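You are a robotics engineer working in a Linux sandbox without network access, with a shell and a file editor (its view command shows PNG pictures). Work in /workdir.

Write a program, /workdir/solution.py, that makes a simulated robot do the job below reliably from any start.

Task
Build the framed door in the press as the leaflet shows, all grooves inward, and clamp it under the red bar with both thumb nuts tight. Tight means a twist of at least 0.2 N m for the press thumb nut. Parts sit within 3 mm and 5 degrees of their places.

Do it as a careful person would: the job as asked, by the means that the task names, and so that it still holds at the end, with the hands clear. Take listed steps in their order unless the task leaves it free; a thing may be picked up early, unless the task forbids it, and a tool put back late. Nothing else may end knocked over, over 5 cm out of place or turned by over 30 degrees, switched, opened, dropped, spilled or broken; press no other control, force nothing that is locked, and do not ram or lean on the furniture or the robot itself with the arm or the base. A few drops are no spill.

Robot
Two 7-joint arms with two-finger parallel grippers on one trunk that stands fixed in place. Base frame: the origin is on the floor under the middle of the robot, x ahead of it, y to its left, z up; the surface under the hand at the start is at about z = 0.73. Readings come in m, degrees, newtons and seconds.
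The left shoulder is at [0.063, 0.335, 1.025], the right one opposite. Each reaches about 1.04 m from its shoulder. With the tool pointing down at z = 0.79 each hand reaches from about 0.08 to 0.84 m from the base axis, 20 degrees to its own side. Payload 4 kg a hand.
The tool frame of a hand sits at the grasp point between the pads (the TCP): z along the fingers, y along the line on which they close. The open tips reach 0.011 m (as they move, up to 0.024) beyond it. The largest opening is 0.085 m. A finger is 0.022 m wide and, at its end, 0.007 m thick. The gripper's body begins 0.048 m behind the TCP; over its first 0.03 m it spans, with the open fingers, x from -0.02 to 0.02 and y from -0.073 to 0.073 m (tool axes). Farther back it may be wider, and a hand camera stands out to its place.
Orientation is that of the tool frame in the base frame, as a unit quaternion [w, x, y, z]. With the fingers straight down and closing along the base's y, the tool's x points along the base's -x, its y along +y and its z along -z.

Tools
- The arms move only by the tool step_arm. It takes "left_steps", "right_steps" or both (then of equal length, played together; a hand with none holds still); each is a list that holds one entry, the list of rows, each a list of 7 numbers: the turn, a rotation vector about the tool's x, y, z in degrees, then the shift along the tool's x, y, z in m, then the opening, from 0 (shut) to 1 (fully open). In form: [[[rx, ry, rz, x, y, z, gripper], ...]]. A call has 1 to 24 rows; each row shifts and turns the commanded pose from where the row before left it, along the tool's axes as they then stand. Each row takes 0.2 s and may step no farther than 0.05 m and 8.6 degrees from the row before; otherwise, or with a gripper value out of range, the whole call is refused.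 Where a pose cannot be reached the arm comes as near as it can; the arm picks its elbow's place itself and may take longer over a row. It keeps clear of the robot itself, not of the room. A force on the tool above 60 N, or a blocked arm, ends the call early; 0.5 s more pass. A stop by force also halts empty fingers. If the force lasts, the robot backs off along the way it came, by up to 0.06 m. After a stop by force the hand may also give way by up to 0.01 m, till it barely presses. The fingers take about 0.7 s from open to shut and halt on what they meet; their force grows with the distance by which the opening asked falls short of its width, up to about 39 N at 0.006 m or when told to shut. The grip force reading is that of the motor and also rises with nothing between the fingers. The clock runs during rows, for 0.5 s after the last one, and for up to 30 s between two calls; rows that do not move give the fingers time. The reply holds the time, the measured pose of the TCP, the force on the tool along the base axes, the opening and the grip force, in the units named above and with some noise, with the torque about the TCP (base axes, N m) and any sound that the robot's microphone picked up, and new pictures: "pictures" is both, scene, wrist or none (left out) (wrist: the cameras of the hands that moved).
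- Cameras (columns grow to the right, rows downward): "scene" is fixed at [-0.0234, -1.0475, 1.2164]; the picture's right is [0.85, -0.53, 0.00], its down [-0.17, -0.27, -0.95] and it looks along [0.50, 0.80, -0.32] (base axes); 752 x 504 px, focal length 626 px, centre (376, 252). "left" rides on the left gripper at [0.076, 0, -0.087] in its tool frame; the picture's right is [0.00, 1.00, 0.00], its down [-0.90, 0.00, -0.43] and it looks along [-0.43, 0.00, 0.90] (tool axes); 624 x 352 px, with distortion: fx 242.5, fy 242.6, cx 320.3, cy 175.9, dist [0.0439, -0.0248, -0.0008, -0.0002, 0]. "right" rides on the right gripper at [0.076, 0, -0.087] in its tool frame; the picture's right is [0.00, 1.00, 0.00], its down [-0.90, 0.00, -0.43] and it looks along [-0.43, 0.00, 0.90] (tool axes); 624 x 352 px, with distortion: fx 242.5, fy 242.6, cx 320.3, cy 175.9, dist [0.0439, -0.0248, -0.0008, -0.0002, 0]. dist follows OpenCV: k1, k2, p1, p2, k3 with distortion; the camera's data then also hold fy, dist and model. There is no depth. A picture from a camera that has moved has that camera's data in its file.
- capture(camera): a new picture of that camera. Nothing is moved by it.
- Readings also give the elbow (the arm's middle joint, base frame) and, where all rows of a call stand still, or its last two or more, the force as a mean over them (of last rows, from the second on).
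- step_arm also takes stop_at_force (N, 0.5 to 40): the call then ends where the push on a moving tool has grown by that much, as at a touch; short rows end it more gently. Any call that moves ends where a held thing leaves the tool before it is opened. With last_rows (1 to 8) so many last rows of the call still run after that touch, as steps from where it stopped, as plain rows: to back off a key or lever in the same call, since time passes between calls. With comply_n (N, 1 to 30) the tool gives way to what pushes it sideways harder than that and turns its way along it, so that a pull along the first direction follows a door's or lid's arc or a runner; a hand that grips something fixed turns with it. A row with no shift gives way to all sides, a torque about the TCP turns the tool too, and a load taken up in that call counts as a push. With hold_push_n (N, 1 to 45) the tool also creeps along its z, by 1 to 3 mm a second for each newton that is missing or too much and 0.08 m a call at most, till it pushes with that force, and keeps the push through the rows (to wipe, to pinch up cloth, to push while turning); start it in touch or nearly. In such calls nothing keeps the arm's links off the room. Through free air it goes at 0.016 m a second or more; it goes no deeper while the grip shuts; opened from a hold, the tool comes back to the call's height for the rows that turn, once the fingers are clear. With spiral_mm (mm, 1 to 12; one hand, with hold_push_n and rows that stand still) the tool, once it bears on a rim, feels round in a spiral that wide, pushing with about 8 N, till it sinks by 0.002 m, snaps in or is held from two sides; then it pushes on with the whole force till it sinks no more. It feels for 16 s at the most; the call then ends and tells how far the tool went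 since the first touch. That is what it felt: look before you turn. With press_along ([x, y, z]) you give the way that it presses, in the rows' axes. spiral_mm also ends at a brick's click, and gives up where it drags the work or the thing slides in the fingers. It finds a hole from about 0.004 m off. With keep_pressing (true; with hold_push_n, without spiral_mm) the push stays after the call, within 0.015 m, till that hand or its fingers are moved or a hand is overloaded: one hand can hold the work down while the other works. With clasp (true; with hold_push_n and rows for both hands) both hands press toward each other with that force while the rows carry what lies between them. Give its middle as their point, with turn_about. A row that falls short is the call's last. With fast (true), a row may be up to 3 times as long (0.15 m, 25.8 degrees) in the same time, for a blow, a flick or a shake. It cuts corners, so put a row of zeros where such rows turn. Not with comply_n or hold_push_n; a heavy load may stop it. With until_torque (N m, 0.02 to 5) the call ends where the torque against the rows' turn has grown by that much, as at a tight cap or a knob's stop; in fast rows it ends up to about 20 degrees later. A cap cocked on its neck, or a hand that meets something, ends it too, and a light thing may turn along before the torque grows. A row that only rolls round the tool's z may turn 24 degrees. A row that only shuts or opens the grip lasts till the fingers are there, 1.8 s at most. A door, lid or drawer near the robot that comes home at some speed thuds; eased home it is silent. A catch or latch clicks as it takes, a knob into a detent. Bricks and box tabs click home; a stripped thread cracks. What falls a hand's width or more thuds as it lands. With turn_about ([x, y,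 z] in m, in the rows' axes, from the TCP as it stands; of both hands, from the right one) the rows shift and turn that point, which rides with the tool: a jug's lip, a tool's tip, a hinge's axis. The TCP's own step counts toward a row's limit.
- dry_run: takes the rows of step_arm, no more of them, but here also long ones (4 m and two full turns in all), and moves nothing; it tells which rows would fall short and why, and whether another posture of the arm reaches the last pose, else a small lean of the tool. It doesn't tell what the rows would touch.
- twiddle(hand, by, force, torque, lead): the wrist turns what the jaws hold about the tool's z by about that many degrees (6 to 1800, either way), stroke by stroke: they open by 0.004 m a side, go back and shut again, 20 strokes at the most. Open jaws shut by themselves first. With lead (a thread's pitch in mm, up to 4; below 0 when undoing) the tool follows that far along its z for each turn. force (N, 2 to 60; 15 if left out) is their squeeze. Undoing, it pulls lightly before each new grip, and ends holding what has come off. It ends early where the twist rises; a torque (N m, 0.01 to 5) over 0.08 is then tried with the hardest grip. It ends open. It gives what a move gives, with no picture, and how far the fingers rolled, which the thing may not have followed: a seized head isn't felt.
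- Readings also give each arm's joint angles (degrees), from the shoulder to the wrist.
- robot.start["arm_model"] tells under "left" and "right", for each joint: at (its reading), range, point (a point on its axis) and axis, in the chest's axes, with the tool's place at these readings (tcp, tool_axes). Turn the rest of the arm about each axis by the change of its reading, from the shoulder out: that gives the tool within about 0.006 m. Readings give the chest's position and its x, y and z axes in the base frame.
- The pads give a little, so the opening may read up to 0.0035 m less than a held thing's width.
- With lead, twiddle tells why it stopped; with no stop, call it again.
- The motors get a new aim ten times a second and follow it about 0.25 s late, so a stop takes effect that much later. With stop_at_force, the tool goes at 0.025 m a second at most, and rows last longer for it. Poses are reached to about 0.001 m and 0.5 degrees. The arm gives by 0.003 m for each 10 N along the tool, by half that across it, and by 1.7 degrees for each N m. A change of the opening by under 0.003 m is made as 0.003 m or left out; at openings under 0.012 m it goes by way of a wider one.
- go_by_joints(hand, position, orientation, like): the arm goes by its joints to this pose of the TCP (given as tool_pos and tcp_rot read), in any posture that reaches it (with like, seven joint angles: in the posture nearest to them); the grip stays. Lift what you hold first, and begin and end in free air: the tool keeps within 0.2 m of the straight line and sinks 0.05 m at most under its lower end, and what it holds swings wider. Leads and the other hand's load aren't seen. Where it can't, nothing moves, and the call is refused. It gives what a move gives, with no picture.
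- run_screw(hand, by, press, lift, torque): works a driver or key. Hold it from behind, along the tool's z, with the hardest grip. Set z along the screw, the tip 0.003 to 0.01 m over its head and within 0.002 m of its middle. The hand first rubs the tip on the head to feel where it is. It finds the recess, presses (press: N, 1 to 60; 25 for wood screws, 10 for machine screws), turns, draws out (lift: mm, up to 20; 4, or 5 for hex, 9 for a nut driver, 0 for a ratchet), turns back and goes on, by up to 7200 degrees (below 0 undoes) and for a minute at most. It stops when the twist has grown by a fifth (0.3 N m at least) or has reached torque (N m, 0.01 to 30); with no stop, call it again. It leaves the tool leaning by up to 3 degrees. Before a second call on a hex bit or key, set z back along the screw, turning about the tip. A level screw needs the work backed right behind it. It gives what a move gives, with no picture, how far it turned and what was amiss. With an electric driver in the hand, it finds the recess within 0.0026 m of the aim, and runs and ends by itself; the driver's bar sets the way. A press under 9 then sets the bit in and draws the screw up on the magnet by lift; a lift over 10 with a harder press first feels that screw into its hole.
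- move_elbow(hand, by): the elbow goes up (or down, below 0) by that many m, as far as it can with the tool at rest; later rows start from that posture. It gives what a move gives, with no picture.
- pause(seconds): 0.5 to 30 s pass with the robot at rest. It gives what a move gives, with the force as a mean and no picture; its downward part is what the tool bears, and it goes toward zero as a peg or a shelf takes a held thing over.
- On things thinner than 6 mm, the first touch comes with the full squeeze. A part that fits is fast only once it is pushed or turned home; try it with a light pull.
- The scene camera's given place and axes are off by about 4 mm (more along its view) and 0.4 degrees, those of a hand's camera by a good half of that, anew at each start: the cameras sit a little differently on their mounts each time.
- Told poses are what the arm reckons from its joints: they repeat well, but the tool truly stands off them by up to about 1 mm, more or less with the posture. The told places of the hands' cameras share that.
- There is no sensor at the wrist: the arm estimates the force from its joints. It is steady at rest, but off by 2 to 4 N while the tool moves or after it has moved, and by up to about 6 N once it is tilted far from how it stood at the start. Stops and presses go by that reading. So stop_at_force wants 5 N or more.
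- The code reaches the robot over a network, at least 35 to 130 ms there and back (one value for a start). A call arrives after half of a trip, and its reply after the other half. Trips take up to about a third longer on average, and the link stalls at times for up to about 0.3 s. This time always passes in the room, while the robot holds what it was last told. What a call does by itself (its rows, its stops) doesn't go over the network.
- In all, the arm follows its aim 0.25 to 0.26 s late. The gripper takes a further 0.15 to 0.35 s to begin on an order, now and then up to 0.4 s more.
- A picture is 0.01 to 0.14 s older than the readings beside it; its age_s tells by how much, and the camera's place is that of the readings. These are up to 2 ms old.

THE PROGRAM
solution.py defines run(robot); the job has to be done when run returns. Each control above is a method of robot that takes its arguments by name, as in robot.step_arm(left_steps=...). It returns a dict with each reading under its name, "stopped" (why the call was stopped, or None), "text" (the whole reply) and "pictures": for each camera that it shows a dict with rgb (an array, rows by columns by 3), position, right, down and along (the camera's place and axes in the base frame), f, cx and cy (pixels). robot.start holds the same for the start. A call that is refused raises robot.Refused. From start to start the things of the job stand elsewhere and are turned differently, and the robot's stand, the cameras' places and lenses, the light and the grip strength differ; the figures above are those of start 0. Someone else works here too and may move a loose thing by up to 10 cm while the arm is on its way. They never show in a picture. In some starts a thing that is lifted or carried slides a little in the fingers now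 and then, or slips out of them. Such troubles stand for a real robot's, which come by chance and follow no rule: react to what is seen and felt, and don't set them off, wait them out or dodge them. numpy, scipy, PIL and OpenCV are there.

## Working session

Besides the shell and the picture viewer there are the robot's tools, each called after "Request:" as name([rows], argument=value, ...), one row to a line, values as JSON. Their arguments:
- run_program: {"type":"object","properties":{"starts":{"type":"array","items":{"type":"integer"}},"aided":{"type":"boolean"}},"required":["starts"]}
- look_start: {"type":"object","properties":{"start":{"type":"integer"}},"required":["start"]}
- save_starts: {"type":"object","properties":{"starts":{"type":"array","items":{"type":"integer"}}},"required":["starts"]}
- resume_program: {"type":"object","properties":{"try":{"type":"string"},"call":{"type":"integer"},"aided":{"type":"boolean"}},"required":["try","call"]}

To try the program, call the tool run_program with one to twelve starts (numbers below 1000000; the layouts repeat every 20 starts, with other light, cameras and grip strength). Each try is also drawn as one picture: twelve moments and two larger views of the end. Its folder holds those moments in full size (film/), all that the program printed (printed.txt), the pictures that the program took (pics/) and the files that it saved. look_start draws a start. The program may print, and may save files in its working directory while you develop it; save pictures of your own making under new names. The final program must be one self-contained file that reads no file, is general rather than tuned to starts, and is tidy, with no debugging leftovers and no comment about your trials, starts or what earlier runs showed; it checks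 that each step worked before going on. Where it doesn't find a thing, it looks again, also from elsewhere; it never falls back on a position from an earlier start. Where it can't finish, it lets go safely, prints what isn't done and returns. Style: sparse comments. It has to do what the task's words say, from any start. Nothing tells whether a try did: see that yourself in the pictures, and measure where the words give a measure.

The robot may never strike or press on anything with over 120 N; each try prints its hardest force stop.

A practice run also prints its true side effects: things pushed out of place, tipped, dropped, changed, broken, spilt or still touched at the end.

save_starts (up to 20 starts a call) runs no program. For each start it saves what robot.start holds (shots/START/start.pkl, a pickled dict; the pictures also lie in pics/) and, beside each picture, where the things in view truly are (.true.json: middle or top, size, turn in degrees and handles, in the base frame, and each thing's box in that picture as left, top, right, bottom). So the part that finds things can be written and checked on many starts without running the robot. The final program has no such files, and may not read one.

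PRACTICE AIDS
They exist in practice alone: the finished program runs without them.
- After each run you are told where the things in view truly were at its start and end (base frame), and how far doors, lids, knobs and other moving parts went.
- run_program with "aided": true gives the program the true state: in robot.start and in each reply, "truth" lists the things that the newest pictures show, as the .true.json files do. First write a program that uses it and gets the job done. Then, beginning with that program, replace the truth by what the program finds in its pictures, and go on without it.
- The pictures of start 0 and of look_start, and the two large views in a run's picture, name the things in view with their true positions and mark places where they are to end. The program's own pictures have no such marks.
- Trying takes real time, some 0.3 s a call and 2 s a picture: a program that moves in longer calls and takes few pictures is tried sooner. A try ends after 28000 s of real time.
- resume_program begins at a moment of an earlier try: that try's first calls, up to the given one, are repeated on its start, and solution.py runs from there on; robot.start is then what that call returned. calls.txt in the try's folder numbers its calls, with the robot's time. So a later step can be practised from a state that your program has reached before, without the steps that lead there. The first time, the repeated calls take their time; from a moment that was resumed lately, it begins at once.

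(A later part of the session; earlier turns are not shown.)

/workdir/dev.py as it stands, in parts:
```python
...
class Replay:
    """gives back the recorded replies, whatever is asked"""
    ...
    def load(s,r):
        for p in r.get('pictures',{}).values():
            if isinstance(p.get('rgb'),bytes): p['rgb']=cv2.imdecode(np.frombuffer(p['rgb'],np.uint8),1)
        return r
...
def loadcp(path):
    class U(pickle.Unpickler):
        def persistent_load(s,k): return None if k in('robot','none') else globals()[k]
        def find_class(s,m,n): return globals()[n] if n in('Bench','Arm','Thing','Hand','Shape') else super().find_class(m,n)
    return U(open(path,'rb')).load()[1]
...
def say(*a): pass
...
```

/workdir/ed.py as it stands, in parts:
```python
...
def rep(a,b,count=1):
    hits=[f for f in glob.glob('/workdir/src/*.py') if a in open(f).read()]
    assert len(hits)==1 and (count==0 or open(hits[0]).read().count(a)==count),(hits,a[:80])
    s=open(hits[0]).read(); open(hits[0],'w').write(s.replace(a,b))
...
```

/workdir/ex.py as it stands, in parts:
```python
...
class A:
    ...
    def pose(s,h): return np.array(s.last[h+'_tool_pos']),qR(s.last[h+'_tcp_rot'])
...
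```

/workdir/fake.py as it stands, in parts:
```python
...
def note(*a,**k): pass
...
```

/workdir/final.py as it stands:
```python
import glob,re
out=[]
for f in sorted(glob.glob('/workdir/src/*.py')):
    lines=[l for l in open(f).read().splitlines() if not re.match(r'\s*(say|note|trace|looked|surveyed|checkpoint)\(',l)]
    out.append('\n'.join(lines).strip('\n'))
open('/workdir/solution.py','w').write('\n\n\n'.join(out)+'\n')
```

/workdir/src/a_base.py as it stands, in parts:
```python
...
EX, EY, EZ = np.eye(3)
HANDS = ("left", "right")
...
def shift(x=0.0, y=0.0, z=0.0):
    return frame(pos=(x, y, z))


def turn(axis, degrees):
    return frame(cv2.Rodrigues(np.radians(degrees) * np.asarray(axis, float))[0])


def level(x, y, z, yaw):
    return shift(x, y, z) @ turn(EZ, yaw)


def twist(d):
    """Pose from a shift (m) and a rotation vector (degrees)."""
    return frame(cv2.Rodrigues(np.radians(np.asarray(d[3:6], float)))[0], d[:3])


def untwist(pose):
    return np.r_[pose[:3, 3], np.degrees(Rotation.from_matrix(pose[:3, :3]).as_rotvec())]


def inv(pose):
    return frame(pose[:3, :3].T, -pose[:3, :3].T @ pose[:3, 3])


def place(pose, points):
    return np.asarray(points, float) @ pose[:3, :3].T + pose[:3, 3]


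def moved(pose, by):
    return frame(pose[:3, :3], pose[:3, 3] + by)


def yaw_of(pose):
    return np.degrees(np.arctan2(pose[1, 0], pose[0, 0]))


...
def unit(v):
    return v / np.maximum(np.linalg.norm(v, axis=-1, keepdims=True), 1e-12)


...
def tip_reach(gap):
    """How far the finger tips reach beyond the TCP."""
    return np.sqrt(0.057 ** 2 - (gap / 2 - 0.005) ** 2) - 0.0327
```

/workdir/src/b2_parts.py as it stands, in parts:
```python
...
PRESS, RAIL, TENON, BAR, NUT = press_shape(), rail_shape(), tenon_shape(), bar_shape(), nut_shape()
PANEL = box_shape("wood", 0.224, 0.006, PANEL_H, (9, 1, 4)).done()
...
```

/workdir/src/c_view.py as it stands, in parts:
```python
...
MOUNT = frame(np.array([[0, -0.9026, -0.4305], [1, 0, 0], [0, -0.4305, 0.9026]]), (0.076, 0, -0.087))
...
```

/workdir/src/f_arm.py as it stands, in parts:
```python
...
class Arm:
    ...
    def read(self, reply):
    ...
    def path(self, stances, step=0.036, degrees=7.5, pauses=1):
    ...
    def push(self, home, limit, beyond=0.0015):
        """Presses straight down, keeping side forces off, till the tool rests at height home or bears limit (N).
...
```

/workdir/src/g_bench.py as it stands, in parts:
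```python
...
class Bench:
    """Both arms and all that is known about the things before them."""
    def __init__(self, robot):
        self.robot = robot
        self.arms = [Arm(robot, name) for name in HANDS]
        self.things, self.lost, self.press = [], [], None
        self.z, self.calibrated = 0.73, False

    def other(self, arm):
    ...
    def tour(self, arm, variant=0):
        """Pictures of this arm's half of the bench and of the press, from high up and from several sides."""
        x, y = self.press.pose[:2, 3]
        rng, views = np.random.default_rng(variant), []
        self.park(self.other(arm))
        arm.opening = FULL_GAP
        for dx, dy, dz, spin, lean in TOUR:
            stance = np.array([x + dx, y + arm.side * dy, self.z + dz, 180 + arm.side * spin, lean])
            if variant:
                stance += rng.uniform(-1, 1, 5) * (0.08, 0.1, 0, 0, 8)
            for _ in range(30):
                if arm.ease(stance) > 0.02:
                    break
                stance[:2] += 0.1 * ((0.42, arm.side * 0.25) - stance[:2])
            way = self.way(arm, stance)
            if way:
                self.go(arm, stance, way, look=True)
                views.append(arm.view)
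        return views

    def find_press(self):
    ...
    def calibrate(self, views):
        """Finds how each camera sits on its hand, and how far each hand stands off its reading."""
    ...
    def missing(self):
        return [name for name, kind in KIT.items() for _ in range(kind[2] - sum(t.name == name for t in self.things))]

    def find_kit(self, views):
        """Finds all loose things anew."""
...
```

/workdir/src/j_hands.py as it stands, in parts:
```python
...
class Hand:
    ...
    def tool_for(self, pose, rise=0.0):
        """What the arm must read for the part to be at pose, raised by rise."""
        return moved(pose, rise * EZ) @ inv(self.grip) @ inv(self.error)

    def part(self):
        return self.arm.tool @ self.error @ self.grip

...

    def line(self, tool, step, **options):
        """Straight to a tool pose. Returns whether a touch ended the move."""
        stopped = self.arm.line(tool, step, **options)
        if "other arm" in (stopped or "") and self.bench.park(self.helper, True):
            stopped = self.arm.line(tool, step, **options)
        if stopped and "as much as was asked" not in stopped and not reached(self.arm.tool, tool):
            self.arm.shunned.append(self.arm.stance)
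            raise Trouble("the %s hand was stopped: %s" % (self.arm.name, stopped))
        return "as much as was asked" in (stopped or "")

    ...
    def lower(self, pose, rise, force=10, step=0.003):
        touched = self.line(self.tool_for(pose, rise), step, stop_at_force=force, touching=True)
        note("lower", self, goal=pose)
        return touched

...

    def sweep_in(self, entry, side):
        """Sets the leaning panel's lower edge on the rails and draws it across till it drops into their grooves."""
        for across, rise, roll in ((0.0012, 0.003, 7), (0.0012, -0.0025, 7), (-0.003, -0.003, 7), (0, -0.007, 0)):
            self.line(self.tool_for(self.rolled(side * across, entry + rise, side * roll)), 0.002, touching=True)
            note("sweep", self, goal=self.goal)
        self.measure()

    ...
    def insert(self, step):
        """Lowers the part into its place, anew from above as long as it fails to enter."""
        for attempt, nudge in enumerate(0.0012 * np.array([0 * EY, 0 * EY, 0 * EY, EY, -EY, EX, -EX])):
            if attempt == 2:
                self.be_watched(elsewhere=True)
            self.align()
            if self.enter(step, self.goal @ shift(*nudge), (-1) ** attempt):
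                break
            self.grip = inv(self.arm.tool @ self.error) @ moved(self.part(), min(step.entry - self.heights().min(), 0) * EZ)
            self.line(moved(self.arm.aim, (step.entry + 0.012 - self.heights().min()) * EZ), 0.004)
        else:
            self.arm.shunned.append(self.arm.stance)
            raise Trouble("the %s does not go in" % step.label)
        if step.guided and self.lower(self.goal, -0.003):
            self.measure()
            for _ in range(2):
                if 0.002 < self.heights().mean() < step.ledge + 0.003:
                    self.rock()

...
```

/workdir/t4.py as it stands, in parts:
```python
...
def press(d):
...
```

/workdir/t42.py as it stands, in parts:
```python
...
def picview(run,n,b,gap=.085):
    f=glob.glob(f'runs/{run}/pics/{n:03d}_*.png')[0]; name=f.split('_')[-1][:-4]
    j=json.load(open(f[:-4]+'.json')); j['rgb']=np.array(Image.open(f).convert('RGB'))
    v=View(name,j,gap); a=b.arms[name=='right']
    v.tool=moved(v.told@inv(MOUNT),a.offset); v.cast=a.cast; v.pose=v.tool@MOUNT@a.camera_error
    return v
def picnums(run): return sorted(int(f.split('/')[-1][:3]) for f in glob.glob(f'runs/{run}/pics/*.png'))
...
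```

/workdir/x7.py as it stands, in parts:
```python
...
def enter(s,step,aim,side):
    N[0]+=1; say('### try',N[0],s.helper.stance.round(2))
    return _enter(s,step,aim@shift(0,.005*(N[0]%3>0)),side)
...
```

Request:
run_program(starts=[102,110])

```text
start 102: the program ran to its end; ended at 2629 s after 1089 calls; force stops 0; side effects: none; picture: runs/036_start102/film.png
truly, at the start (base frame, m): door stile middle [0.301, 0.142, 0.752], turned -89.0 degrees; door stile middle [0.28, -0.196, 0.752], turned -90.0 degrees; door rail middle [0.348, 0.284, 0.78], turned -56.0 degrees; door rail middle [0.513, 0.34, 0.78], turned 92.0 degrees; loose tenon middle [0.414, 0.383, 0.755], turned -90.0 degrees; loose tenon middle [0.414, 0.331, 0.755], turned -90.0 degrees; loose tenon middle [0.414, 0.279, 0.755], turned -90.0 degrees; loose tenon middle [0.414, 0.227, 0.755], turned -90.0 degrees; centre panel middle [0.583, -0.35, 0.793], turned -87.0 degrees; clamp bar middle [0.361, -0.067, 0.741], turned -92.0 degrees; press thumb nut middle [0.294, -0.442, 0.739], turned -26.0 degrees; press thumb nut middle [0.45, -0.282, 0.739], turned -92.0 degrees; leaflet middle [0.622, 0.365, 0.875], turned -90.0 degrees; rail holder middle [0.438, 0.305, 0.739], turned -90.0 degrees
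truly, at the end (base frame, m): door stile middle [0.483, -0.03, 0.77], turned -90.0 degrees; door stile middle [0.483, -0.03, 0.915], turned -90.0 degrees; door rail middle [0.483, -0.157, 0.843], turned 90.0 degrees; door rail middle [0.483, 0.098, 0.843], turned -90.0 degrees; centre panel middle [0.483, -0.03, 0.842], turned -90.0 degrees; clamp bar middle [0.484, -0.031, 0.949], turned 90.0 degrees; press thumb nut middle [0.483, -0.208, 0.969], turned -21.0 degrees; press thumb nut middle [0.352, -0.157, 0.743], turned 0.0 degrees; leaflet middle [0.622, 0.365, 0.875], turned -90.0 degrees
the nut slipped out of the fingers
the nut has moved
no nut is to be seen
no nut is to be seen
no nut is to be seen
no nut is to be seen
no nut is to be seen
no nut is to be seen
Giving up: it was tried 6 times.
Not done: left nut, last tightening.

start 110: the program ran to its end; ended at 1291 s after 440 calls; force stops 0; side effects: none; picture: runs/036_start110/film.png
truly, at the start (base frame, m): door stile middle [0.439, 0.106, 0.752], turned -90.0 degrees; door stile middle [0.493, -0.218, 0.752], turned -90.0 degrees; door rail middle [0.52, 0.285, 0.78], turned -22.0 degrees; door rail middle [0.537, 0.423, 0.78], turned 20.0 degrees; loose tenon middle [0.608, 0.341, 0.755], turned -94.0 degrees; loose tenon middle [0.604, 0.289, 0.755], turned -94.0 degrees; loose tenon middle [0.6, 0.237, 0.755], turned -94.0 degrees; loose tenon middle [0.596, 0.185, 0.755], turned -94.0 degrees; centre panel middle [0.751, -0.384, 0.793], turned -105.0 degrees; clamp bar middle [0.542, -0.084, 0.741], turned -89.0 degrees; press thumb nut middle [0.759, -0.109, 0.739], turned 11.0 degrees; press thumb nut middle [0.483, -0.414, 0.739], turned -53.0 degrees
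truly, at the end (base frame, m): door stile middle [0.633, -0.08, 0.77], turned 90.0 degrees; door stile middle [0.633, -0.08, 0.915], turned 90.0 degrees; door rail middle [0.633, -0.207, 0.843], turned 91.0 degrees; door rail middle [0.632, 0.048, 0.843], turned -90.0 degrees; centre panel middle [0.633, -0.08, 0.842], turned 90.0 degrees; clamp bar middle [0.633, -0.079, 0.949], turned -90.0 degrees; press thumb nut middle [0.633, 0.098, 0.969], turned 165.0 degrees; press thumb nut middle [0.633, -0.258, 0.969], turned -135.0 degrees
The door is built and clamped.
```

```bash
cd /workdir; cp final_035.py /tmp/final_035.py; ls runs/036_start102; grep -n "stray\|survey\|TROUBLE\|== " runs/036_start102/notes.txt | tail -60 | cut -c1-220
```

```text
calls.txt
cp_0.pkl
cp_1.pkl
cp_10.pkl
cp_11.pkl
cp_2.pkl
cp_3.pkl
cp_4.pkl
cp_5.pkl
cp_6.pkl
cp_7.pkl
cp_8.pkl
cp_9.pkl
film
film.png
log.pkl
notes.txt
pics
printed.txt
sights.pkl
solution.py
survey_1003.pkl
survey_1032.pkl
survey_1059.pkl
survey_1086.pkl
survey_474.pkl
survey_506.pkl
survey_556.pkl
survey_583.pkl
survey_610.pkl
survey_700.pkl
survey_727.pkl
survey_754.pkl
survey_783.pkl
survey_810.pkl
survey_837.pkl
survey_866.pkl
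survey_893.pkl
survey_920.pkl
survey_949.pkl
survey_976.pkl
81:== right rail right [90. 15.]
88:== left rail left [270.  11.]
96:== panel right [90.  3.]
120:== upper right tenon right [90.  3.]
145:== upper left tenon left [270.   3.]
163:== upper stile left [270.   3.]
179:== red bar left [270.   3.]
188:== right nut right [-90.   0.]
191:TROUBLE 446 the nut slipped out of the fingers
192:   stray nut (array([ 0.358, -0.324,  0.741]), array([-0.02,  0.01, -1.  ]), np.float64(0.7), np.int64(348), np.float32(0.96))
193:474 survey missing []
194:== aside right nut right [ 0.37 -0.32  0.76 17.44 43.  ] [  0.35  -0.17   0.75  90.   -47.  ] [1. 0. 0.] 3.64
196:TROUBLE 477 the nut has moved
198:   stray nut (array([ 0.358, -0.324,  0.74 ]), array([ 0.03, -0.04, -1.  ]), np.float64(0.7), np.int64(353), np.float32(0.97))
199:506 survey missing []
200:== aside right nut left [  0.35  -0.32   0.76 131.39  43.  ] [ 3.5e-01 -1.4e-01  7.5e-01  2.7e+02 -4.7e+01] [1. 0. 0.] 3.64
207:   stray nut (array([ 0.355, -0.162,  0.742]), array([-0.99,  0.  ,  0.15]), np.float64(0.67), np.int64(309), np.float32(0.87))
208:556 survey missing ['nut']
209:   stray nut (array([ 0.352, -0.161,  0.744]), array([-1.  ,  0.  , -0.01]), np.float64(0.59), np.int64(164), np.float32(1.0))
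210:583 survey missing ['nut']
213:   stray nut (array([ 0.352, -0.157,  0.744]), array([-0.98,  0.  ,  0.2 ]), np.float64(0.6), np.int64(320), np.float32(0.99))
214:610 survey missing ['nut']
215:== aside right nut right [  0.3   -0.44   0.76 -40.     7.  ] [  0.35   0.     0.76 160.     7.  ] [0. 0. 1.] 2.51
222:== right nut right [-90.   0.]
235:TROUBLE 670 no nut is to be seen
236:   stray nut (array([ 0.351, -0.159,  0.743]), array([1.  , 0.  , 0.02]), np.float64(0.65), np.int64(314), np.float32(0.96))
237:700 survey missing ['nut']
238:   stray nut (array([ 0.352, -0.155,  0.745]), array([-1.  ,  0.  , -0.01]), np.float64(0.65), np.int64(268), np.float32(1.0))
239:727 survey missing ['nut']
242:   stray nut (array([ 0.352, -0.161,  0.744]), array([-1.  ,  0.  ,  0.02]), np.float64(0.61), np.int64(332), np.float32(1.0))
243:754 survey missing ['nut']
244:TROUBLE 754 no nut is to be seen
246:   stray nut (array([ 0.355, -0.162,  0.742]), array([-0.99,  0.  ,  0.14]), np.float64(0.68), np.int64(313), np.float32(0.88))
247:783 survey missing ['nut']
248:   stray nut (array([ 0.352, -0.159,  0.746]), array([-0.08,  0.01, -1.  ]), np.float64(0.6), np.int64(210), np.float32(0.85))
249:810 survey missing ['nut']
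252:   stray nut (array([ 0.352, -0.161,  0.744]), array([-1.  ,  0.  ,  0.04]), np.float64(0.62), np.int64(394), np.float32(0.98))
253:837 survey missing ['nut']
254:TROUBLE 837 no nut is to be seen
256:   stray nut (array([ 0.351, -0.159,  0.742]), array([0.98, 0.  , 0.18]), np.float64(0.66), np.int64(311), np.float32(0.94))
257:866 survey missing ['nut']
258:   stray nut (array([ 0.352, -0.161,  0.744]), array([-1.  , -0.  ,  0.01]), np.float64(0.6), np.int64(180), np.float32(1.0))
259:893 survey missing ['nut']
262:   stray nut (array([ 0.352, -0.161,  0.744]), array([-1.  ,  0.  ,  0.05]), np.float64(0.62), np.int64(372), np.float32(0.99))
263:920 survey missing ['nut']
264:TROUBLE 920 no nut is to be seen
266:   stray nut (array([ 0.351, -0.159,  0.742]), array([0.99, 0.01, 0.17]), np.float64(0.64), np.int64(285), np.float32(0.95))
267:949 survey missing ['nut']
268:   stray nut (array([ 0.352, -0.161,  0.743]), array([-1.  , -0.  ,  0.02]), np.float64(0.63), np.int64(224), np.float32(1.0))
269:976 survey missing ['nut']
272:   stray nut (array([ 0.352, -0.161,  0.744]), array([-1.  ,  0.  ,  0.03]), np.float64(0.63), np.int64(408), np.float32(1.0))
273:1003 survey missing ['nut']
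274:TROUBLE 1003 no nut is to be seen
276:   stray nut (array([ 0.351, -0.159,  0.742]), array([-1.  , -0.  , -0.01]), np.float64(0.63), np.int64(272), np.float32(0.93))
277:1032 survey missing ['nut']
278:   stray nut (array([ 0.352, -0.159,  0.747]), array([-0.04,  0.02, -1.  ]), np.float64(0.58), np.int64(179), np.float32(0.88))
279:1059 survey missing ['nut']
282:   stray nut (array([ 0.352, -0.161,  0.744]), array([-1.  ,  0.  ,  0.05]), np.float64(0.63), np.int64(414), np.float32(0.99))
283:1086 survey missing ['nut']
284:TROUBLE 1086 no nut is to be seen
```

View /workdir/runs/036_start102/film.png

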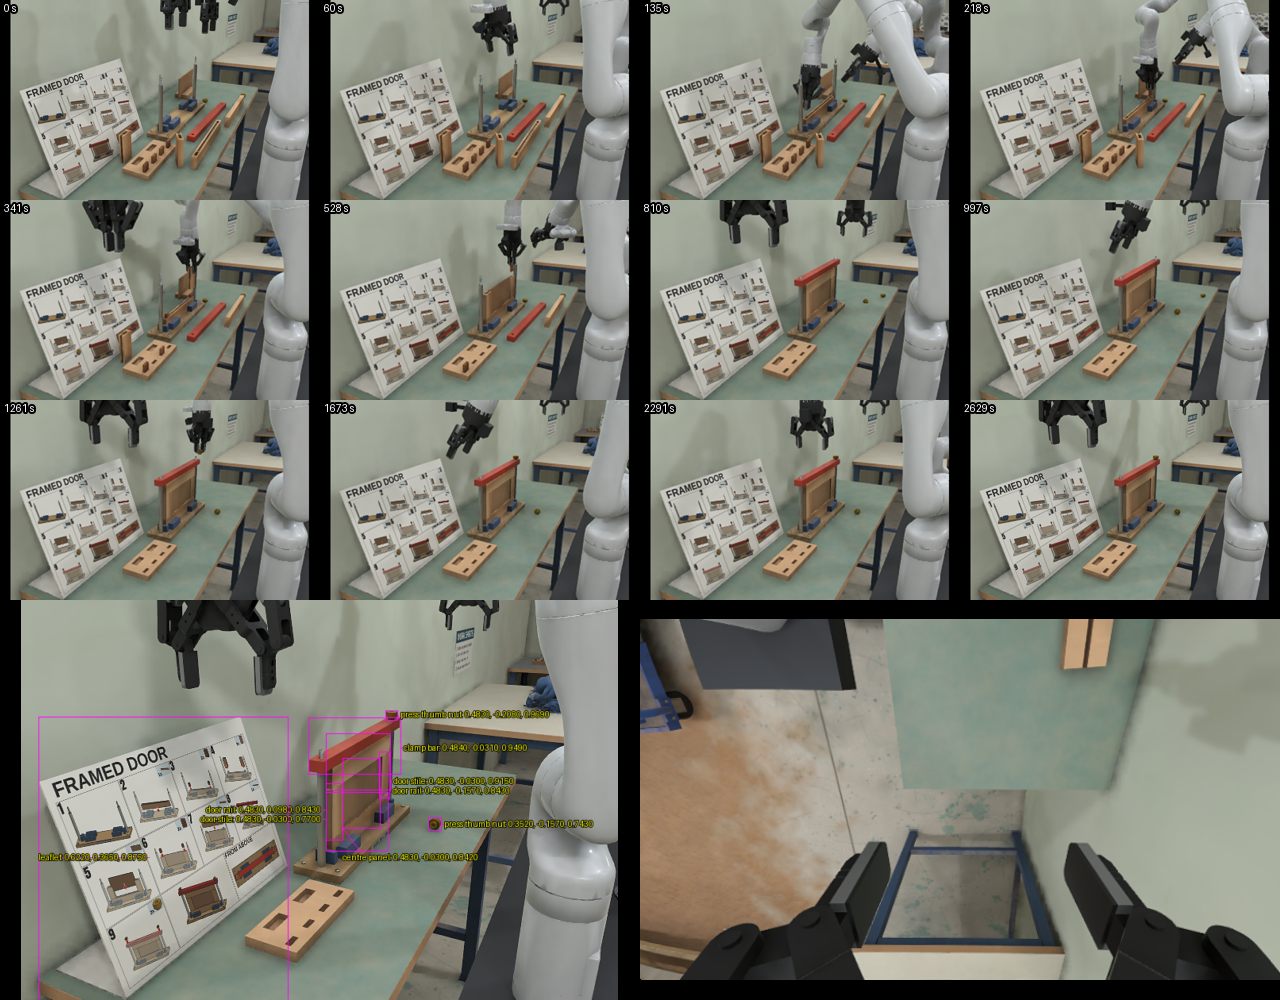

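```bash
cd /workdir && cat fake.py | head -40; cat t36.py; cat > t43.py <<'E'
exec(open('t42.py').read().split("if __name__")[0]); exec(open('fake.py').read())
b=loadcp('runs/036_start102/cp_11.pkl')[0]
print([(t.name,t.pose[:3,3].round(3).tolist(),t.fixed,t.handled) for t in b.things],[(t.name) for t in b.lost])
run='035_start102'; say=print
b.lost=b.lost[:1]; b.lost[0].pose=shift(.353,0,.739)
N=[n for n in picnums(run) if 518<=n<=598]
for lo,hi in ((0,12),(12,24)):
    V=[picview(run,n,b) for n in N[lo:hi]]
    b.find_kit(V); print(b.missing(),[(t.name,t.pose[:3,3].round(3).tolist()) for t in b.things if not t.fixed])
E
python t43.py
```

```text
exec(open('dev.py').read())
def note(*a,**k): pass
trace=looked=surveyed=checkpoint=say=note
LOG=[]
def mm(v): return v
class Fake:
    """perfect kinematics, no pictures"""
    class Refused(Exception): pass
    def __init__(s,layout):
        s.start=dict(NoRobot(layout).start); s.start['pictures']={}; s.r=dict(s.start); s.T={}; s.n=0; s.rows=0; s.hook=None; s.az={}
        for h in HANDS:
            w,x,y,z=s.r[h+'_tcp_rot']; s.T[h]=frame(Rotation.from_quat([x,y,z,w]).as_matrix(),s.r[h+'_tool_pos'])
        s.arms={h:Arm(s,h) for h in HANDS}; s.az={h:s.arms[h].stance[3] for h in HANDS}
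    def dry_run(s,**k): return {}
    def twiddle(s,**k): return dict(s.r,stopped='torque asked for')
    def step_arm(s,**k):
        s.n+=1
        for h in HANDS:
            for r in k.get(h+'_steps',[[]])[0]:
                assert np.linalg.norm(r[3:6])<=.05 and np.linalg.norm(r[:3])<=8.6,r
                s.T[h]=s.T[h]@twist([*r[3:6],*r[:3]]); s.r[h+'_finger_gap']=r[6]*.085; s.rows+=1; s.az[h]=stance_of(s.T[h],s.az[h])[3]
            T=s.T[h]; x,y,z,w=Rotation.from_matrix(T[:3,:3]).as_quat(); s.r[h+'_tcp_rot']=[w,x,y,z]; s.r[h+'_tool_pos']=T[:3,3].copy()
            a=s.arms[h]; wr=T[:3,3]-WRIST*T[:3,2]
            s.r[h+'_elbow']=wr-FOREARM*a.forearm(wr); s.r[h+'_joint angles']=[0]*6+[a.side*(a.unwound_azimuth(stance_of(T))-s.az[h])]
        if s.hook: s.hook(s)
        return dict(s.r,stopped=None)
def fakebench(L):
    t=truebench(L); b=Bench(Fake(L)); [setattr(a,'lens',x.lens) for a,x in zip(b.arms,t.arms)]; b.things=t.things; b.press=t.press; return b
exec(open('fake.py').read())
def surveybench(run,st,call):
    V,T=pickle.load(open(f'runs/{run:03d}_start{st}/survey_{call}.pkl','rb'))
    b=fakebench(st); b.things=[]
    for n,p,f in T: t=Thing(n,SH(n),p); t.fixed=f; b.things.append(t)
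    b.press=b.things[0]; b.z=b.press.pose[2,3]-BASE_H
    for a in b.arms: b.park(a)
    return b,loadviews(V)
def show(b,th,n=6):
    print(th.name,th.pose[:3,3].round(3),th.pose[2,:3].round(2),'yaw y',round(np.degrees(np.arctan2(th.pose[1,1],th.pose[0,1]))))
    for m in itertools.islice(rightings(b,th,th.pose),n):
        h=Hand(b,m); print('  ',m.arm.name,h.stance_for(m.start).round(2),h.stance_for(m.goal).round(2),m.goal[2,:3].round(),round(m.cost,2),can_carry(b,m,HOLDS[th.name][2]))
if __name__=='__main__' and len(sys.argv)>3:
    b,V=surveybench(*map(int,sys.argv[1:4]))
    for th in b.things:
        if not th.fixed and not upright(th.pose): show(b,th)
[('press', [0.483, -0.027, 0.749], True, False), ('bar', [0.483, -0.027, 0.95], True, True), ('lower stile', [0.483, -0.027, 0.772], True, True), ('upper stile', [0.483, -0.027, 0.917], True, True), ('panel', [0.483, -0.027, 0.843], True, True), ('rail', [0.482, 0.1, 0.844], True, True), ('rail', [0.483, -0.155, 0.844], True, True), ('tenon', [0.483, -0.154, 0.894], True, True), ('tenon', [0.483, -0.154, 0.794], True, True), ('tenon', [0.482, 0.1, 0.794], True, True), ('tenon', [0.482, 0.1, 0.894], True, True), ('stand', [0.583, -0.347, 0.743], True, False), ('leaflet', [0.552, 0.375, 0.737], False, False), ('holder', [0.435, 0.307, 0.741], False, False), ('nut', [0.483, -0.205, 0.97], True, True)] ['nut']
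   stray nut (array([ 0.347, -0.075,  0.738]), array([0.04, 0.06, 1.  ]), np.float64(0.58), np.int64(107), np.float32(1.0))
['nut'] [('leaflet', [0.553, 0.375, 0.736]), ('holder', [0.437, 0.308, 0.741])]
   stray nut (array([ 0.346, -0.076,  0.738]), array([-0.02,  0.01,  1.  ]), np.float64(0.63), np.int64(170), np.float32(1.0))
['nut'] [('leaflet', [0.553, 0.375, 0.735]), ('holder', [0.437, 0.308, 0.741])]
```

```bash
cd /workdir && sed -n 40,80p fake.py; cat > t44.py <<'E'
exec(open('fake.py').read())
def firstviews(d):
    R=Replay(d); b=Bench(R); b.find_press(); V=[]
    for n,k,r in R.log[1:]:
        for a in b.arms:
            if a.name in r.get('pictures',{}) and len(V)<12: a.read(R.load(r)); V.append(a.view)
    return b,V
if __name__=='__main__':
    d='runs/036_start102'; b,V=firstviews(d); print('first',b.press.pose[:3,3],yaw_of(b.press.pose))
    _adj=adjust
    def adjust(*a,**k):
        f=_adj(*a,**k); print('share',round(f.share,3),list(zip(f.matched.tolist(),f.seen.tolist()))); return f
    b.calibrate(V); print(b.press.pose[:3,3],yaw_of(b.press.pose))
    for a in b.arms: print(untwist(a.camera_error),a.offset)
    pp=pickle.load(open('/workdir/press.pkl','rb'))[102%20]; print('true',pp[:3,3])
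    b,V=firstviews(d); b.press.pose=level(*pp[:2,3],.748,90); b.calibrate(V); print(b.press.pose[:3,3],yaw_of(b.press.pose))
    for a in b.arms: print(untwist(a.camera_error),a.offset)
E
python t44.py
```

```text
first [ 0.485  -0.0235  0.7475] 89.81700155054618
share 0.716 [(1101, 1240), (493, 543), (227, 528), (558, 937), (427, 920), (512, 902), (1114, 1251), (474, 513), (452, 517), (582, 921), (541, 954), (767, 901)]
[ 0.4826 -0.0275  0.7491] 90.20921228983771
[-0.0016  0.0009 -0.001   0.1211 -0.1176 -0.1446] [-0.0012  0.0004  0.0012]
[-0.0017 -0.0002 -0.0024  0.2457 -0.1915 -0.4672] [ 0.0013 -0.0003 -0.002 ]
true [ 0.4839 -0.0314  0.7491]
share 0.826 [(1061, 1273), (1088, 1330)]
share 0.857 [(1117, 1239), (492, 545), (495, 554), (796, 916), (808, 933), (773, 885), (1100, 1251), (475, 514), (294, 517), (829, 919), (727, 953), (777, 901)]
[ 0.4828 -0.0291  0.7483] 89.96486962100248
[-0.0026  0.0016 -0.0018  0.1495 -0.1783  0.0833] [ 0.0002 -0.0005 -0.0008]
[-0.0039 -0.0012  0.0013  0.2305 -0.233  -0.2283] [-0.0002  0.0004  0.0007]
```

```bash
cd /workdir && cat par.sh; cat > t45.py <<'E'
exec(open('t44.py').read().split("if __name__")[0])
ds=[d for d in sorted(glob.glob('runs/02[134]_start*')+glob.glob('runs/03[06]_start*')) if os.path.exists(d+'/log.pkl')][::-1][int(sys.argv[1])::2]
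def cal(b,V,scheds):
    P=b.press.pose
    def sights(x):
        pose = moved(P @ turn(EZ, x[3]), x[:3])
        own = dict(zip(HANDS, np.split(x[4:], 2)))
        return [(v, moved(v.tool, own[v.name][6:]) @ MOUNT @ twist(own[v.name][:6]), PRESS, pose) for v in V]
    o=[]
    for r in scheds:
        t=time.time(); f=adjust(sights,[0.004,0.004,0.001,1]+([0.003]*3+[0.3]*3+[0.0007]*3)*2,r)
        o.append(f'{f.share:.2f}/{(f.matched/np.maximum(f.seen,1))[f.seen>100].min():.2f}')
    return o,f
for d in ds:
    b,V=firstviews(d)
    o,f=cal(b,V,[(5,3,2,1.5,1.5),(5,5,4,4,3,3,2,2,1.5,1.5),(9,7,6,5,4,4,3,3,2,2,1.5,1.5)])
    print(d[5:],*o,(f.values[:3]*1e3).round(1),flush=True)
E
T=570 bash par.sh t45.py
```

```text
export OPENBLAS_NUM_THREADS=1
timeout ${T:-560} python $1 0 > o1.txt 2>&1 &
timeout ${T:-560} python $1 1 > o2.txt 2>&1
wait; cat o1.txt o2.txt
036_start110 0.88/0.81 0.88/0.81 0.88/0.81 [ 1.   1.8 -3.5]
030_start99 0.85/0.57 0.85/0.57 0.85/0.59 [ 2.2 -0.9 -0.6]
030_start97 0.89/0.86 0.89/0.86 0.89/0.86 [-2.5  2.7 -1.4]
030_start95 0.86/0.82 0.86/0.82 0.86/0.82 [-2. -2.  1.]
030_start93 0.91/0.84 0.91/0.84 0.91/0.84 [-0.3  2.2  3.3]
030_start91 0.90/0.86 0.90/0.86 0.90/0.86 [ 2.4  2.  -2. ]
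030_start101 0.83/0.78 0.83/0.78 0.83/0.78 [-0.3  0.1  0.8]
024_start77 0.88/0.84 0.88/0.84 0.88/0.84 [ 1.2 -0.9 -2.8]
024_start75 0.85/0.81 0.85/0.81 0.85/0.81 [3.2 0.6 2. ]
024_start73 0.87/0.81 0.87/0.81 0.87/0.81 [ 3.8  1.2 -2. ]
024_start71 0.89/0.84 0.89/0.84 0.89/0.84 [-1.1  2.1 -0.8]
024_start69 0.84/0.78 0.84/0.79 0.84/0.79 [ 3.  -0.2 -1.4]
024_start67 0.87/0.83 0.87/0.83 0.87/0.83 [3.2 0.4 0.6]
023_start65 0.88/0.84 0.88/0.84 0.88/0.84 [ 1.4 -0.4  2.5]
023_start63 0.81/0.68 0.81/0.68 0.81/0.68 [-1.   0.2 -0.5]
023_start61 0.84/0.80 0.84/0.80 0.84/0.80 [ 1.4 -0.7  0.2]
021_start56 0.84/0.82 0.84/0.82 0.84/0.82 [ 3.  -2.3 -1.8]
021_start54 0.83/0.78 0.83/0.78 0.83/0.78 [ 1.8  2.7 -3. ]
021_start52 0.88/0.83 0.88/0.83 0.88/0.83 [-0.4  0.9  1.4]
021_start50 0.85/0.80 0.85/0.80 0.85/0.80 [-0.9 -0.3 -2.3]
021_start48 0.88/0.83 0.88/0.83 0.88/0.83 [-2.7  2.9  1.5]
021_start46 0.91/0.89 0.91/0.89 0.91/0.89 [-1.7 -0.9  4. ]
036_start102 0.72/0.43 0.86/0.56 0.86/0.56 [-2.2 -5.5  0.8]
030_start98 0.85/0.79 0.85/0.79 0.85/0.79 [-0.5  0.7  1.3]
030_start96 0.86/0.80 0.86/0.79 0.86/0.79 [ 0.7  0.1 -2.9]
030_start94 0.86/0.84 0.86/0.84 0.86/0.84 [-3.2  3.3  2.4]
030_start92 0.87/0.84 0.87/0.84 0.87/0.84 [-1.4 -0.9  0.3]
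030_start90 0.85/0.80 0.85/0.80 0.85/0.80 [ 0.3  1.2 -0.8]
030_start100 0.87/0.82 0.87/0.82 0.87/0.82 [ 2.1  1.3 -0. ]
024_start76 0.86/0.74 0.86/0.74 0.86/0.73 [ 0.9  2.6 -0.8]
024_start74 0.90/0.87 0.91/0.87 0.91/0.87 [-0.3  0.   2.1]
024_start72 0.85/0.77 0.85/0.77 0.85/0.77 [ 0.8 -1.4 -2.2]
024_start70 0.87/0.80 0.87/0.80 0.87/0.80 [ 2.  -1.8 -0.3]
024_start68 0.91/0.87 0.90/0.86 0.90/0.86 [-2.7  1.5  5.8]
024_start66 0.87/0.84 0.87/0.84 0.87/0.84 [-1.8 -2.5  4.7]
023_start64 0.88/0.84 0.88/0.84 0.88/0.84 [ 1.2 -1.9 -0.2]
023_start62 0.90/0.85 0.90/0.85 0.90/0.85 [0.1 1.  0.1]
023_start60 0.88/0.84 0.88/0.84 0.88/0.84 [-1.4 -0.8 -0.7]
021_start55 0.89/0.85 0.89/0.85 0.89/0.85 [ 2.5  0.1 -1.9]
021_start53 0.90/0.86 0.90/0.86 0.90/0.86 [ 0.9  0.7 -3.3]
021_start51 0.85/0.82 0.85/0.82 0.85/0.82 [-2.7  0.   1.4]
021_start49 0.84/0.80 0.83/0.80 0.83/0.80 [-1.3 -1.   2.9]
021_start47 0.87/0.82 0.87/0.82 0.87/0.82 [ 3.6  2.5 -2.2]
021_start45 0.82/0.77 0.82/0.77 0.82/0.77 [-0.3  2.3 -3.9]
```

```bash
cd /workdir && grep -h "stray" runs/024_*/notes.txt runs/030_*/notes.txt runs/023_*/notes.txt | sed -E 's/ +stray ([a-z ]+) .*np.float64\(([0-9.]+)\).*/\1 \2/' | sort | awk '{k=$1; if(NF==3)k=$1$2; a[k]=a[k]" "$NF} END{for(k in a)print k,a[k]}'; cat > t46.py <<'E'
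exec(open('t45.py').read().split("for d in ds")[0])
rng=np.random.default_rng(int(sys.argv[1]))
for d in ds[:7]:
    b,V=firstviews(d); P0=b.press.pose; o,f=cal(b,V,[(9,7,6,5,4,4,3,3,2,2,1.5,1.5)]); P=moved(P0,f.values[:3]); out=[]
    for k in range(4):
        b.press.pose=moved(P,unit(rng.normal(size=3))*.012)
        out.append(' '.join(x[:4] for x in cal(b,V,[(5,3,2,1.5,1.5),(9,7,6,5,4,4,3,3,2,2,1.5,1.5),(12,12,9,9,7,6,5,4,3,3,2,2,1.5,1.5)])[0]))
    print(d[5:],o[0][:4],'|',' | '.join(out),flush=True)
E
T=570 bash par.sh t46.py
```

```text
straynut  None None None None None None None None None None None None None None None None None None None None None None None None None None None None None None None None None None None None None None None None None None None None None
nut  0.0 0.0 0.0 0.0 0.0 0.0 0.0 0.66 0.67 0.8 0.8 0.81 0.83 0.83 0.85 0.85 0.85 0.86 0.93 0.93 0.94 0.95 0.95 0.96 0.97
rail  0.84 0.85 0.86 0.86 0.86 0.86 0.87 0.87 0.88 0.88 0.88 0.89 0.89 0.89 0.89 0.89 0.89 0.9 0.9 0.9 0.9 0.9 0.91 0.91 0.91 0.92 0.93 0.97
tenon  0.74 0.76 0.76 0.78 0.79 0.79 0.8 0.81 0.81 0.81 0.81 0.82 0.82 0.83 0.83 0.83 0.84 0.87
straybar  None None None None None None None None None None None None None None None
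upperstile  0.87 0.88 0.88 0.88 0.9 0.9 0.91 0.91 0.92 0.92 0.92 0.92 0.93 0.93 0.94 0.94 0.95 0.95 0.95 0.95
lowerstile  0.5 0.61 0.63 0.65 0.67 0.68 0.68 0.68 0.68 0.68 0.69 0.69 0.69 0.69 0.7 0.72 0.78 0.78 0.8 0.8 0.81 0.81 0.81 0.81 0.81 0.82 0.82 0.82 0.82 0.82 0.82 0.83 0.83 0.83 0.84 0.84 0.84 0.84 0.84 0.84 0.84 0.84 0.85 0.85 0.85 0.86 0.88 0.88 0.89 0.89 0.91 0.91 0.91 0.92 0.95 0.95 0.96 0.96
bar  0.74 0.83 0.92 0.97 0.98
036_start110 0.88 | 0.88 0.88 0.88 | 0.73 0.88 0.88 | 0.51 0.88 0.88 | 0.43 0.70 0.88
030_start99 0.85 | 0.36 0.48 0.50 | 0.39 0.64 0.65 | 0.55 0.67 0.85 | 0.48 0.86 0.86
030_start97 0.89 | 0.59 0.89 0.89 | 0.58 0.73 0.89 | 0.44 0.56 0.62 | 0.43 0.62 0.89
030_start95 0.86 | 0.86 0.86 0.86 | 0.42 0.86 0.86 | 0.44 0.67 0.86 | 0.68 0.86 0.86
030_start93 0.91 | 0.45 0.91 0.91 | 0.45 0.91 0.91 | 0.42 0.49 0.60 | 0.75 0.91 0.91
030_start91 0.90 | 0.80 0.90 0.90 | 0.50 0.90 0.90 | 0.42 0.90 0.90 | 0.48 0.78 0.78
030_start101 0.83 | 0.68 0.83 0.83 | 0.61 0.83 0.83 | 0.47 0.65 0.83 | 0.63 0.83 0.83
036_start102 0.86 | 0.58 0.86 0.86 | 0.47 0.67 0.70 | 0.53 0.66 0.86 | 0.53 0.86 0.86
030_start98 0.85 | 0.40 0.73 0.85 | 0.46 0.85 0.85 | 0.41 0.61 0.60 | 0.67 0.85 0.85
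030_start96 0.86 | 0.44 0.86 0.86 | 0.53 0.86 0.86 | 0.38 0.74 0.86 | 0.38 0.41 0.86
030_start94 0.86 | 0.52 0.86 0.86 | 0.52 0.86 0.86 | 0.54 0.86 0.86 | 0.86 0.86 0.86
030_start92 0.87 | 0.45 0.87 0.87 | 0.48 0.87 0.87 | 0.46 0.87 0.87 | 0.52 0.87 0.87
030_start90 0.85 | 0.74 0.85 0.85 | 0.38 0.49 0.68 | 0.64 0.85 0.85 | 0.55 0.69 0.85
030_start100 0.87 | 0.49 0.87 0.88 | 0.87 0.87 0.87 | 0.87 0.87 0.87 | 0.73 0.87 0.87
```

```bash
cd /workdir && cp -r src src_bak8 && cat ed.py x7.py && python - <<'E'
exec(open('ed.py').read())
rep('''        def sights(x):
            pose = moved(self.press.pose @ turn(EZ, x[3]), x[:3])
            own = dict(zip(HANDS, np.split(x[4:], 2)))
            return [(v, moved(v.tool, own[v.name][6:]) @ MOUNT @ twist(own[v.name][:6]), PRESS, pose) for v in views]

        fit = adjust(sights, [0.004, 0.004, 0.001, 1] + ([0.003] * 3 + [0.3] * 3 + [0.0007] * 3) * 2, (5, 3, 2, 1.5, 1.5))
        if fit.share < 0.55:
            return
        for view, camera, _, pose in sights(fit.values):
''','''        def sights(start, x):
            pose = moved(start @ turn(EZ, x[3]), x[:3])
            own = dict(zip(HANDS, np.split(x[4:], 2)))
            return [(v, moved(v.tool, own[v.name][6:]) @ MOUNT @ twist(own[v.name][:6]), PRESS, pose) for v in views]

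        leeway, fits = [0.004, 0.004, 0.002, 1] + ([0.003] * 3 + [0.3] * 3 + [0.0007] * 3) * 2, []
        for start in (moved(self.press.pose, 0.007 * way) for way in (0 * EZ, EX, -EX, EY, -EY, EZ, -EZ)):
            fits.append((adjust(lambda x: sights(start, x), leeway, (12, 12, 9, 9, 7, 6, 5, 4, 3, 3, 2, 2, 1.5, 1.5)), start))
            if fits[-1][0].share > 0.8:
                break
        fit, start = max(fits, key=lambda found: found[0].share)
        say('calibrated', [round(f.share, 2) for f, _ in fits])
        if fit.share < 0.6:
            return
        for view, camera, _, pose in sights(start, fit.values):
''')
rep('''        self.z, self.calibrated = 0.73, False
''','''        self.z, self.calibrated, self.rng = 0.73, False, np.random.default_rng(0)
''')
rep('''        x, y = self.press.pose[:2, 3]
        rng, views = np.random.default_rng(variant), []
''','''        (x, y), views = self.press.pose[:2, 3], []
''')
rep('stance += rng.uniform(','stance += self.rng.uniform(')
rep('''    def line(self, tool, step, **options):
        """Straight to a tool pose. Returns''','''    def depth(self):
        """How far the finger tips reach down over the part."""
        return self.shape.hi[2] - place(inv(self.grip), tip_reach(self.width) * EZ)[2]

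    def dangles(self):
        """Whether the panel has slid so far that it can swing from the finger tips."""
        return self.shape is PANEL and self.depth() < 0.012

    def line(self, tool, step, **options):
        """Straight to a tool pose. Returns''')
rep('''    def sweep_in(self, entry, side):
''','''    def take_up(self):
        """Stands the panel on the press in front of the rails and pushes it back into the fingers."""
        aside = moved(self.goal, -0.026 * EX)
        self.line(self.tool_for(aside, self.entry + 0.012), 0.004)
        self.lower(aside, -0.05)
        standing = self.part()
        self.arm.push(self.arm.tool[2, 3] + self.depth() - 0.02, 50)
        self.grip = inv(self.arm.tool @ self.error) @ standing
        note("take_up", self, goal=self.goal)

    def sweep_in(self, entry, side):
''')
rep('''            if self.enter(step, self.goal @ shift(*nudge), (-1) ** attempt):
                break
''','''            if self.dangles():
                self.take_up()
            elif self.enter(step, self.goal @ shift(*nudge), (-1) ** attempt) and not self.dangles():
                break
''')
E
sed -n 1,60p sv.py
```

```text
import glob,sys
def rep(a,b,count=1):
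    hits=[f for f in glob.glob('/workdir/src/*.py') if a in open(f).read()]
    assert len(hits)==1 and (count==0 or open(hits[0]).read().count(a)==count),(hits,a[:80])
    s=open(hits[0]).read(); open(hits[0],'w').write(s.replace(a,b))
def swap(start,end,new):
    """replaces from the text start up to (not including) the text end"""
    hits=[f for f in glob.glob('/workdir/src/*.py') if start in open(f).read()]
    assert len(hits)==1,(hits,start)
    s=open(hits[0]).read(); assert s.count(start)==1,start; i=s.index(start); j=len(s) if end is None else s.index(end,i+len(start))
    open(hits[0],'w').write(s[:i]+new+s[j:])
_enter=Hand.enter; N=[0]
def enter(s,step,aim,side):
    N[0]+=1; say('### try',N[0],s.helper.stance.round(2))
    return _enter(s,step,aim@shift(0,.005*(N[0]%3>0)),side)
Hand.enter=enter
def _run(robot):
    bench,=restore(robot,'/workdir/runs/030_start90/cp_6.pkl')
    bench.robot=robot
    for a in bench.arms: a.robot=robot; a.lens=a.look()
    for k in (6,7,8,9): persist(bench,lambda w:fit_part(bench,STEPS[k],w),3)
exec(open('dev.py').read())
# sv.py run[_start] scale cols box|-|auto calls[a|b][r]...
a=sys.argv[1].split('_'); d=glob.glob(f'runs/{int(a[0]):03d}_*'+(a[1] if len(a)>1 else ''))[0]; k=int(sys.argv[2]); ims=[]
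S=sights(d)
for c in sys.argv[5:]:
    raw='r' in c
    for s in S:
        if s['call']!=int(c.rstrip('abr')) or ('a' in c and s['k']) or ('b' in c and not s['k']): continue
        v=s['view']; T=[(sh,s['pose'] if i==s['index'] else p) for i,(n,sh,p,f) in enumerate(s['things']) if i==s['index'] or (f and n!='stand')]
        if sys.argv[4]=='-': box=None
        elif sys.argv[4][0]=='z':
            w=int(sys.argv[4][1:]); sh=SH(s['name']); c0=v.project(place(s['pose'],(0,0,sh.lo[2]*.7))); c0=np.clip(c0,(w,w*.75),(624-w,352-w*.75)); box=[int(c0[0]-w),int(c0[1]-w*.75),int(c0[0]+w),int(c0[1]+w*.75)]
        else: box=[int(x) for x in sys.argv[4].split(',')]
        ims.append(draw(v,[] if raw else T,k,box,mask=not raw))
sheet(ims,'v/a.png',int(sys.argv[3]),1)
```

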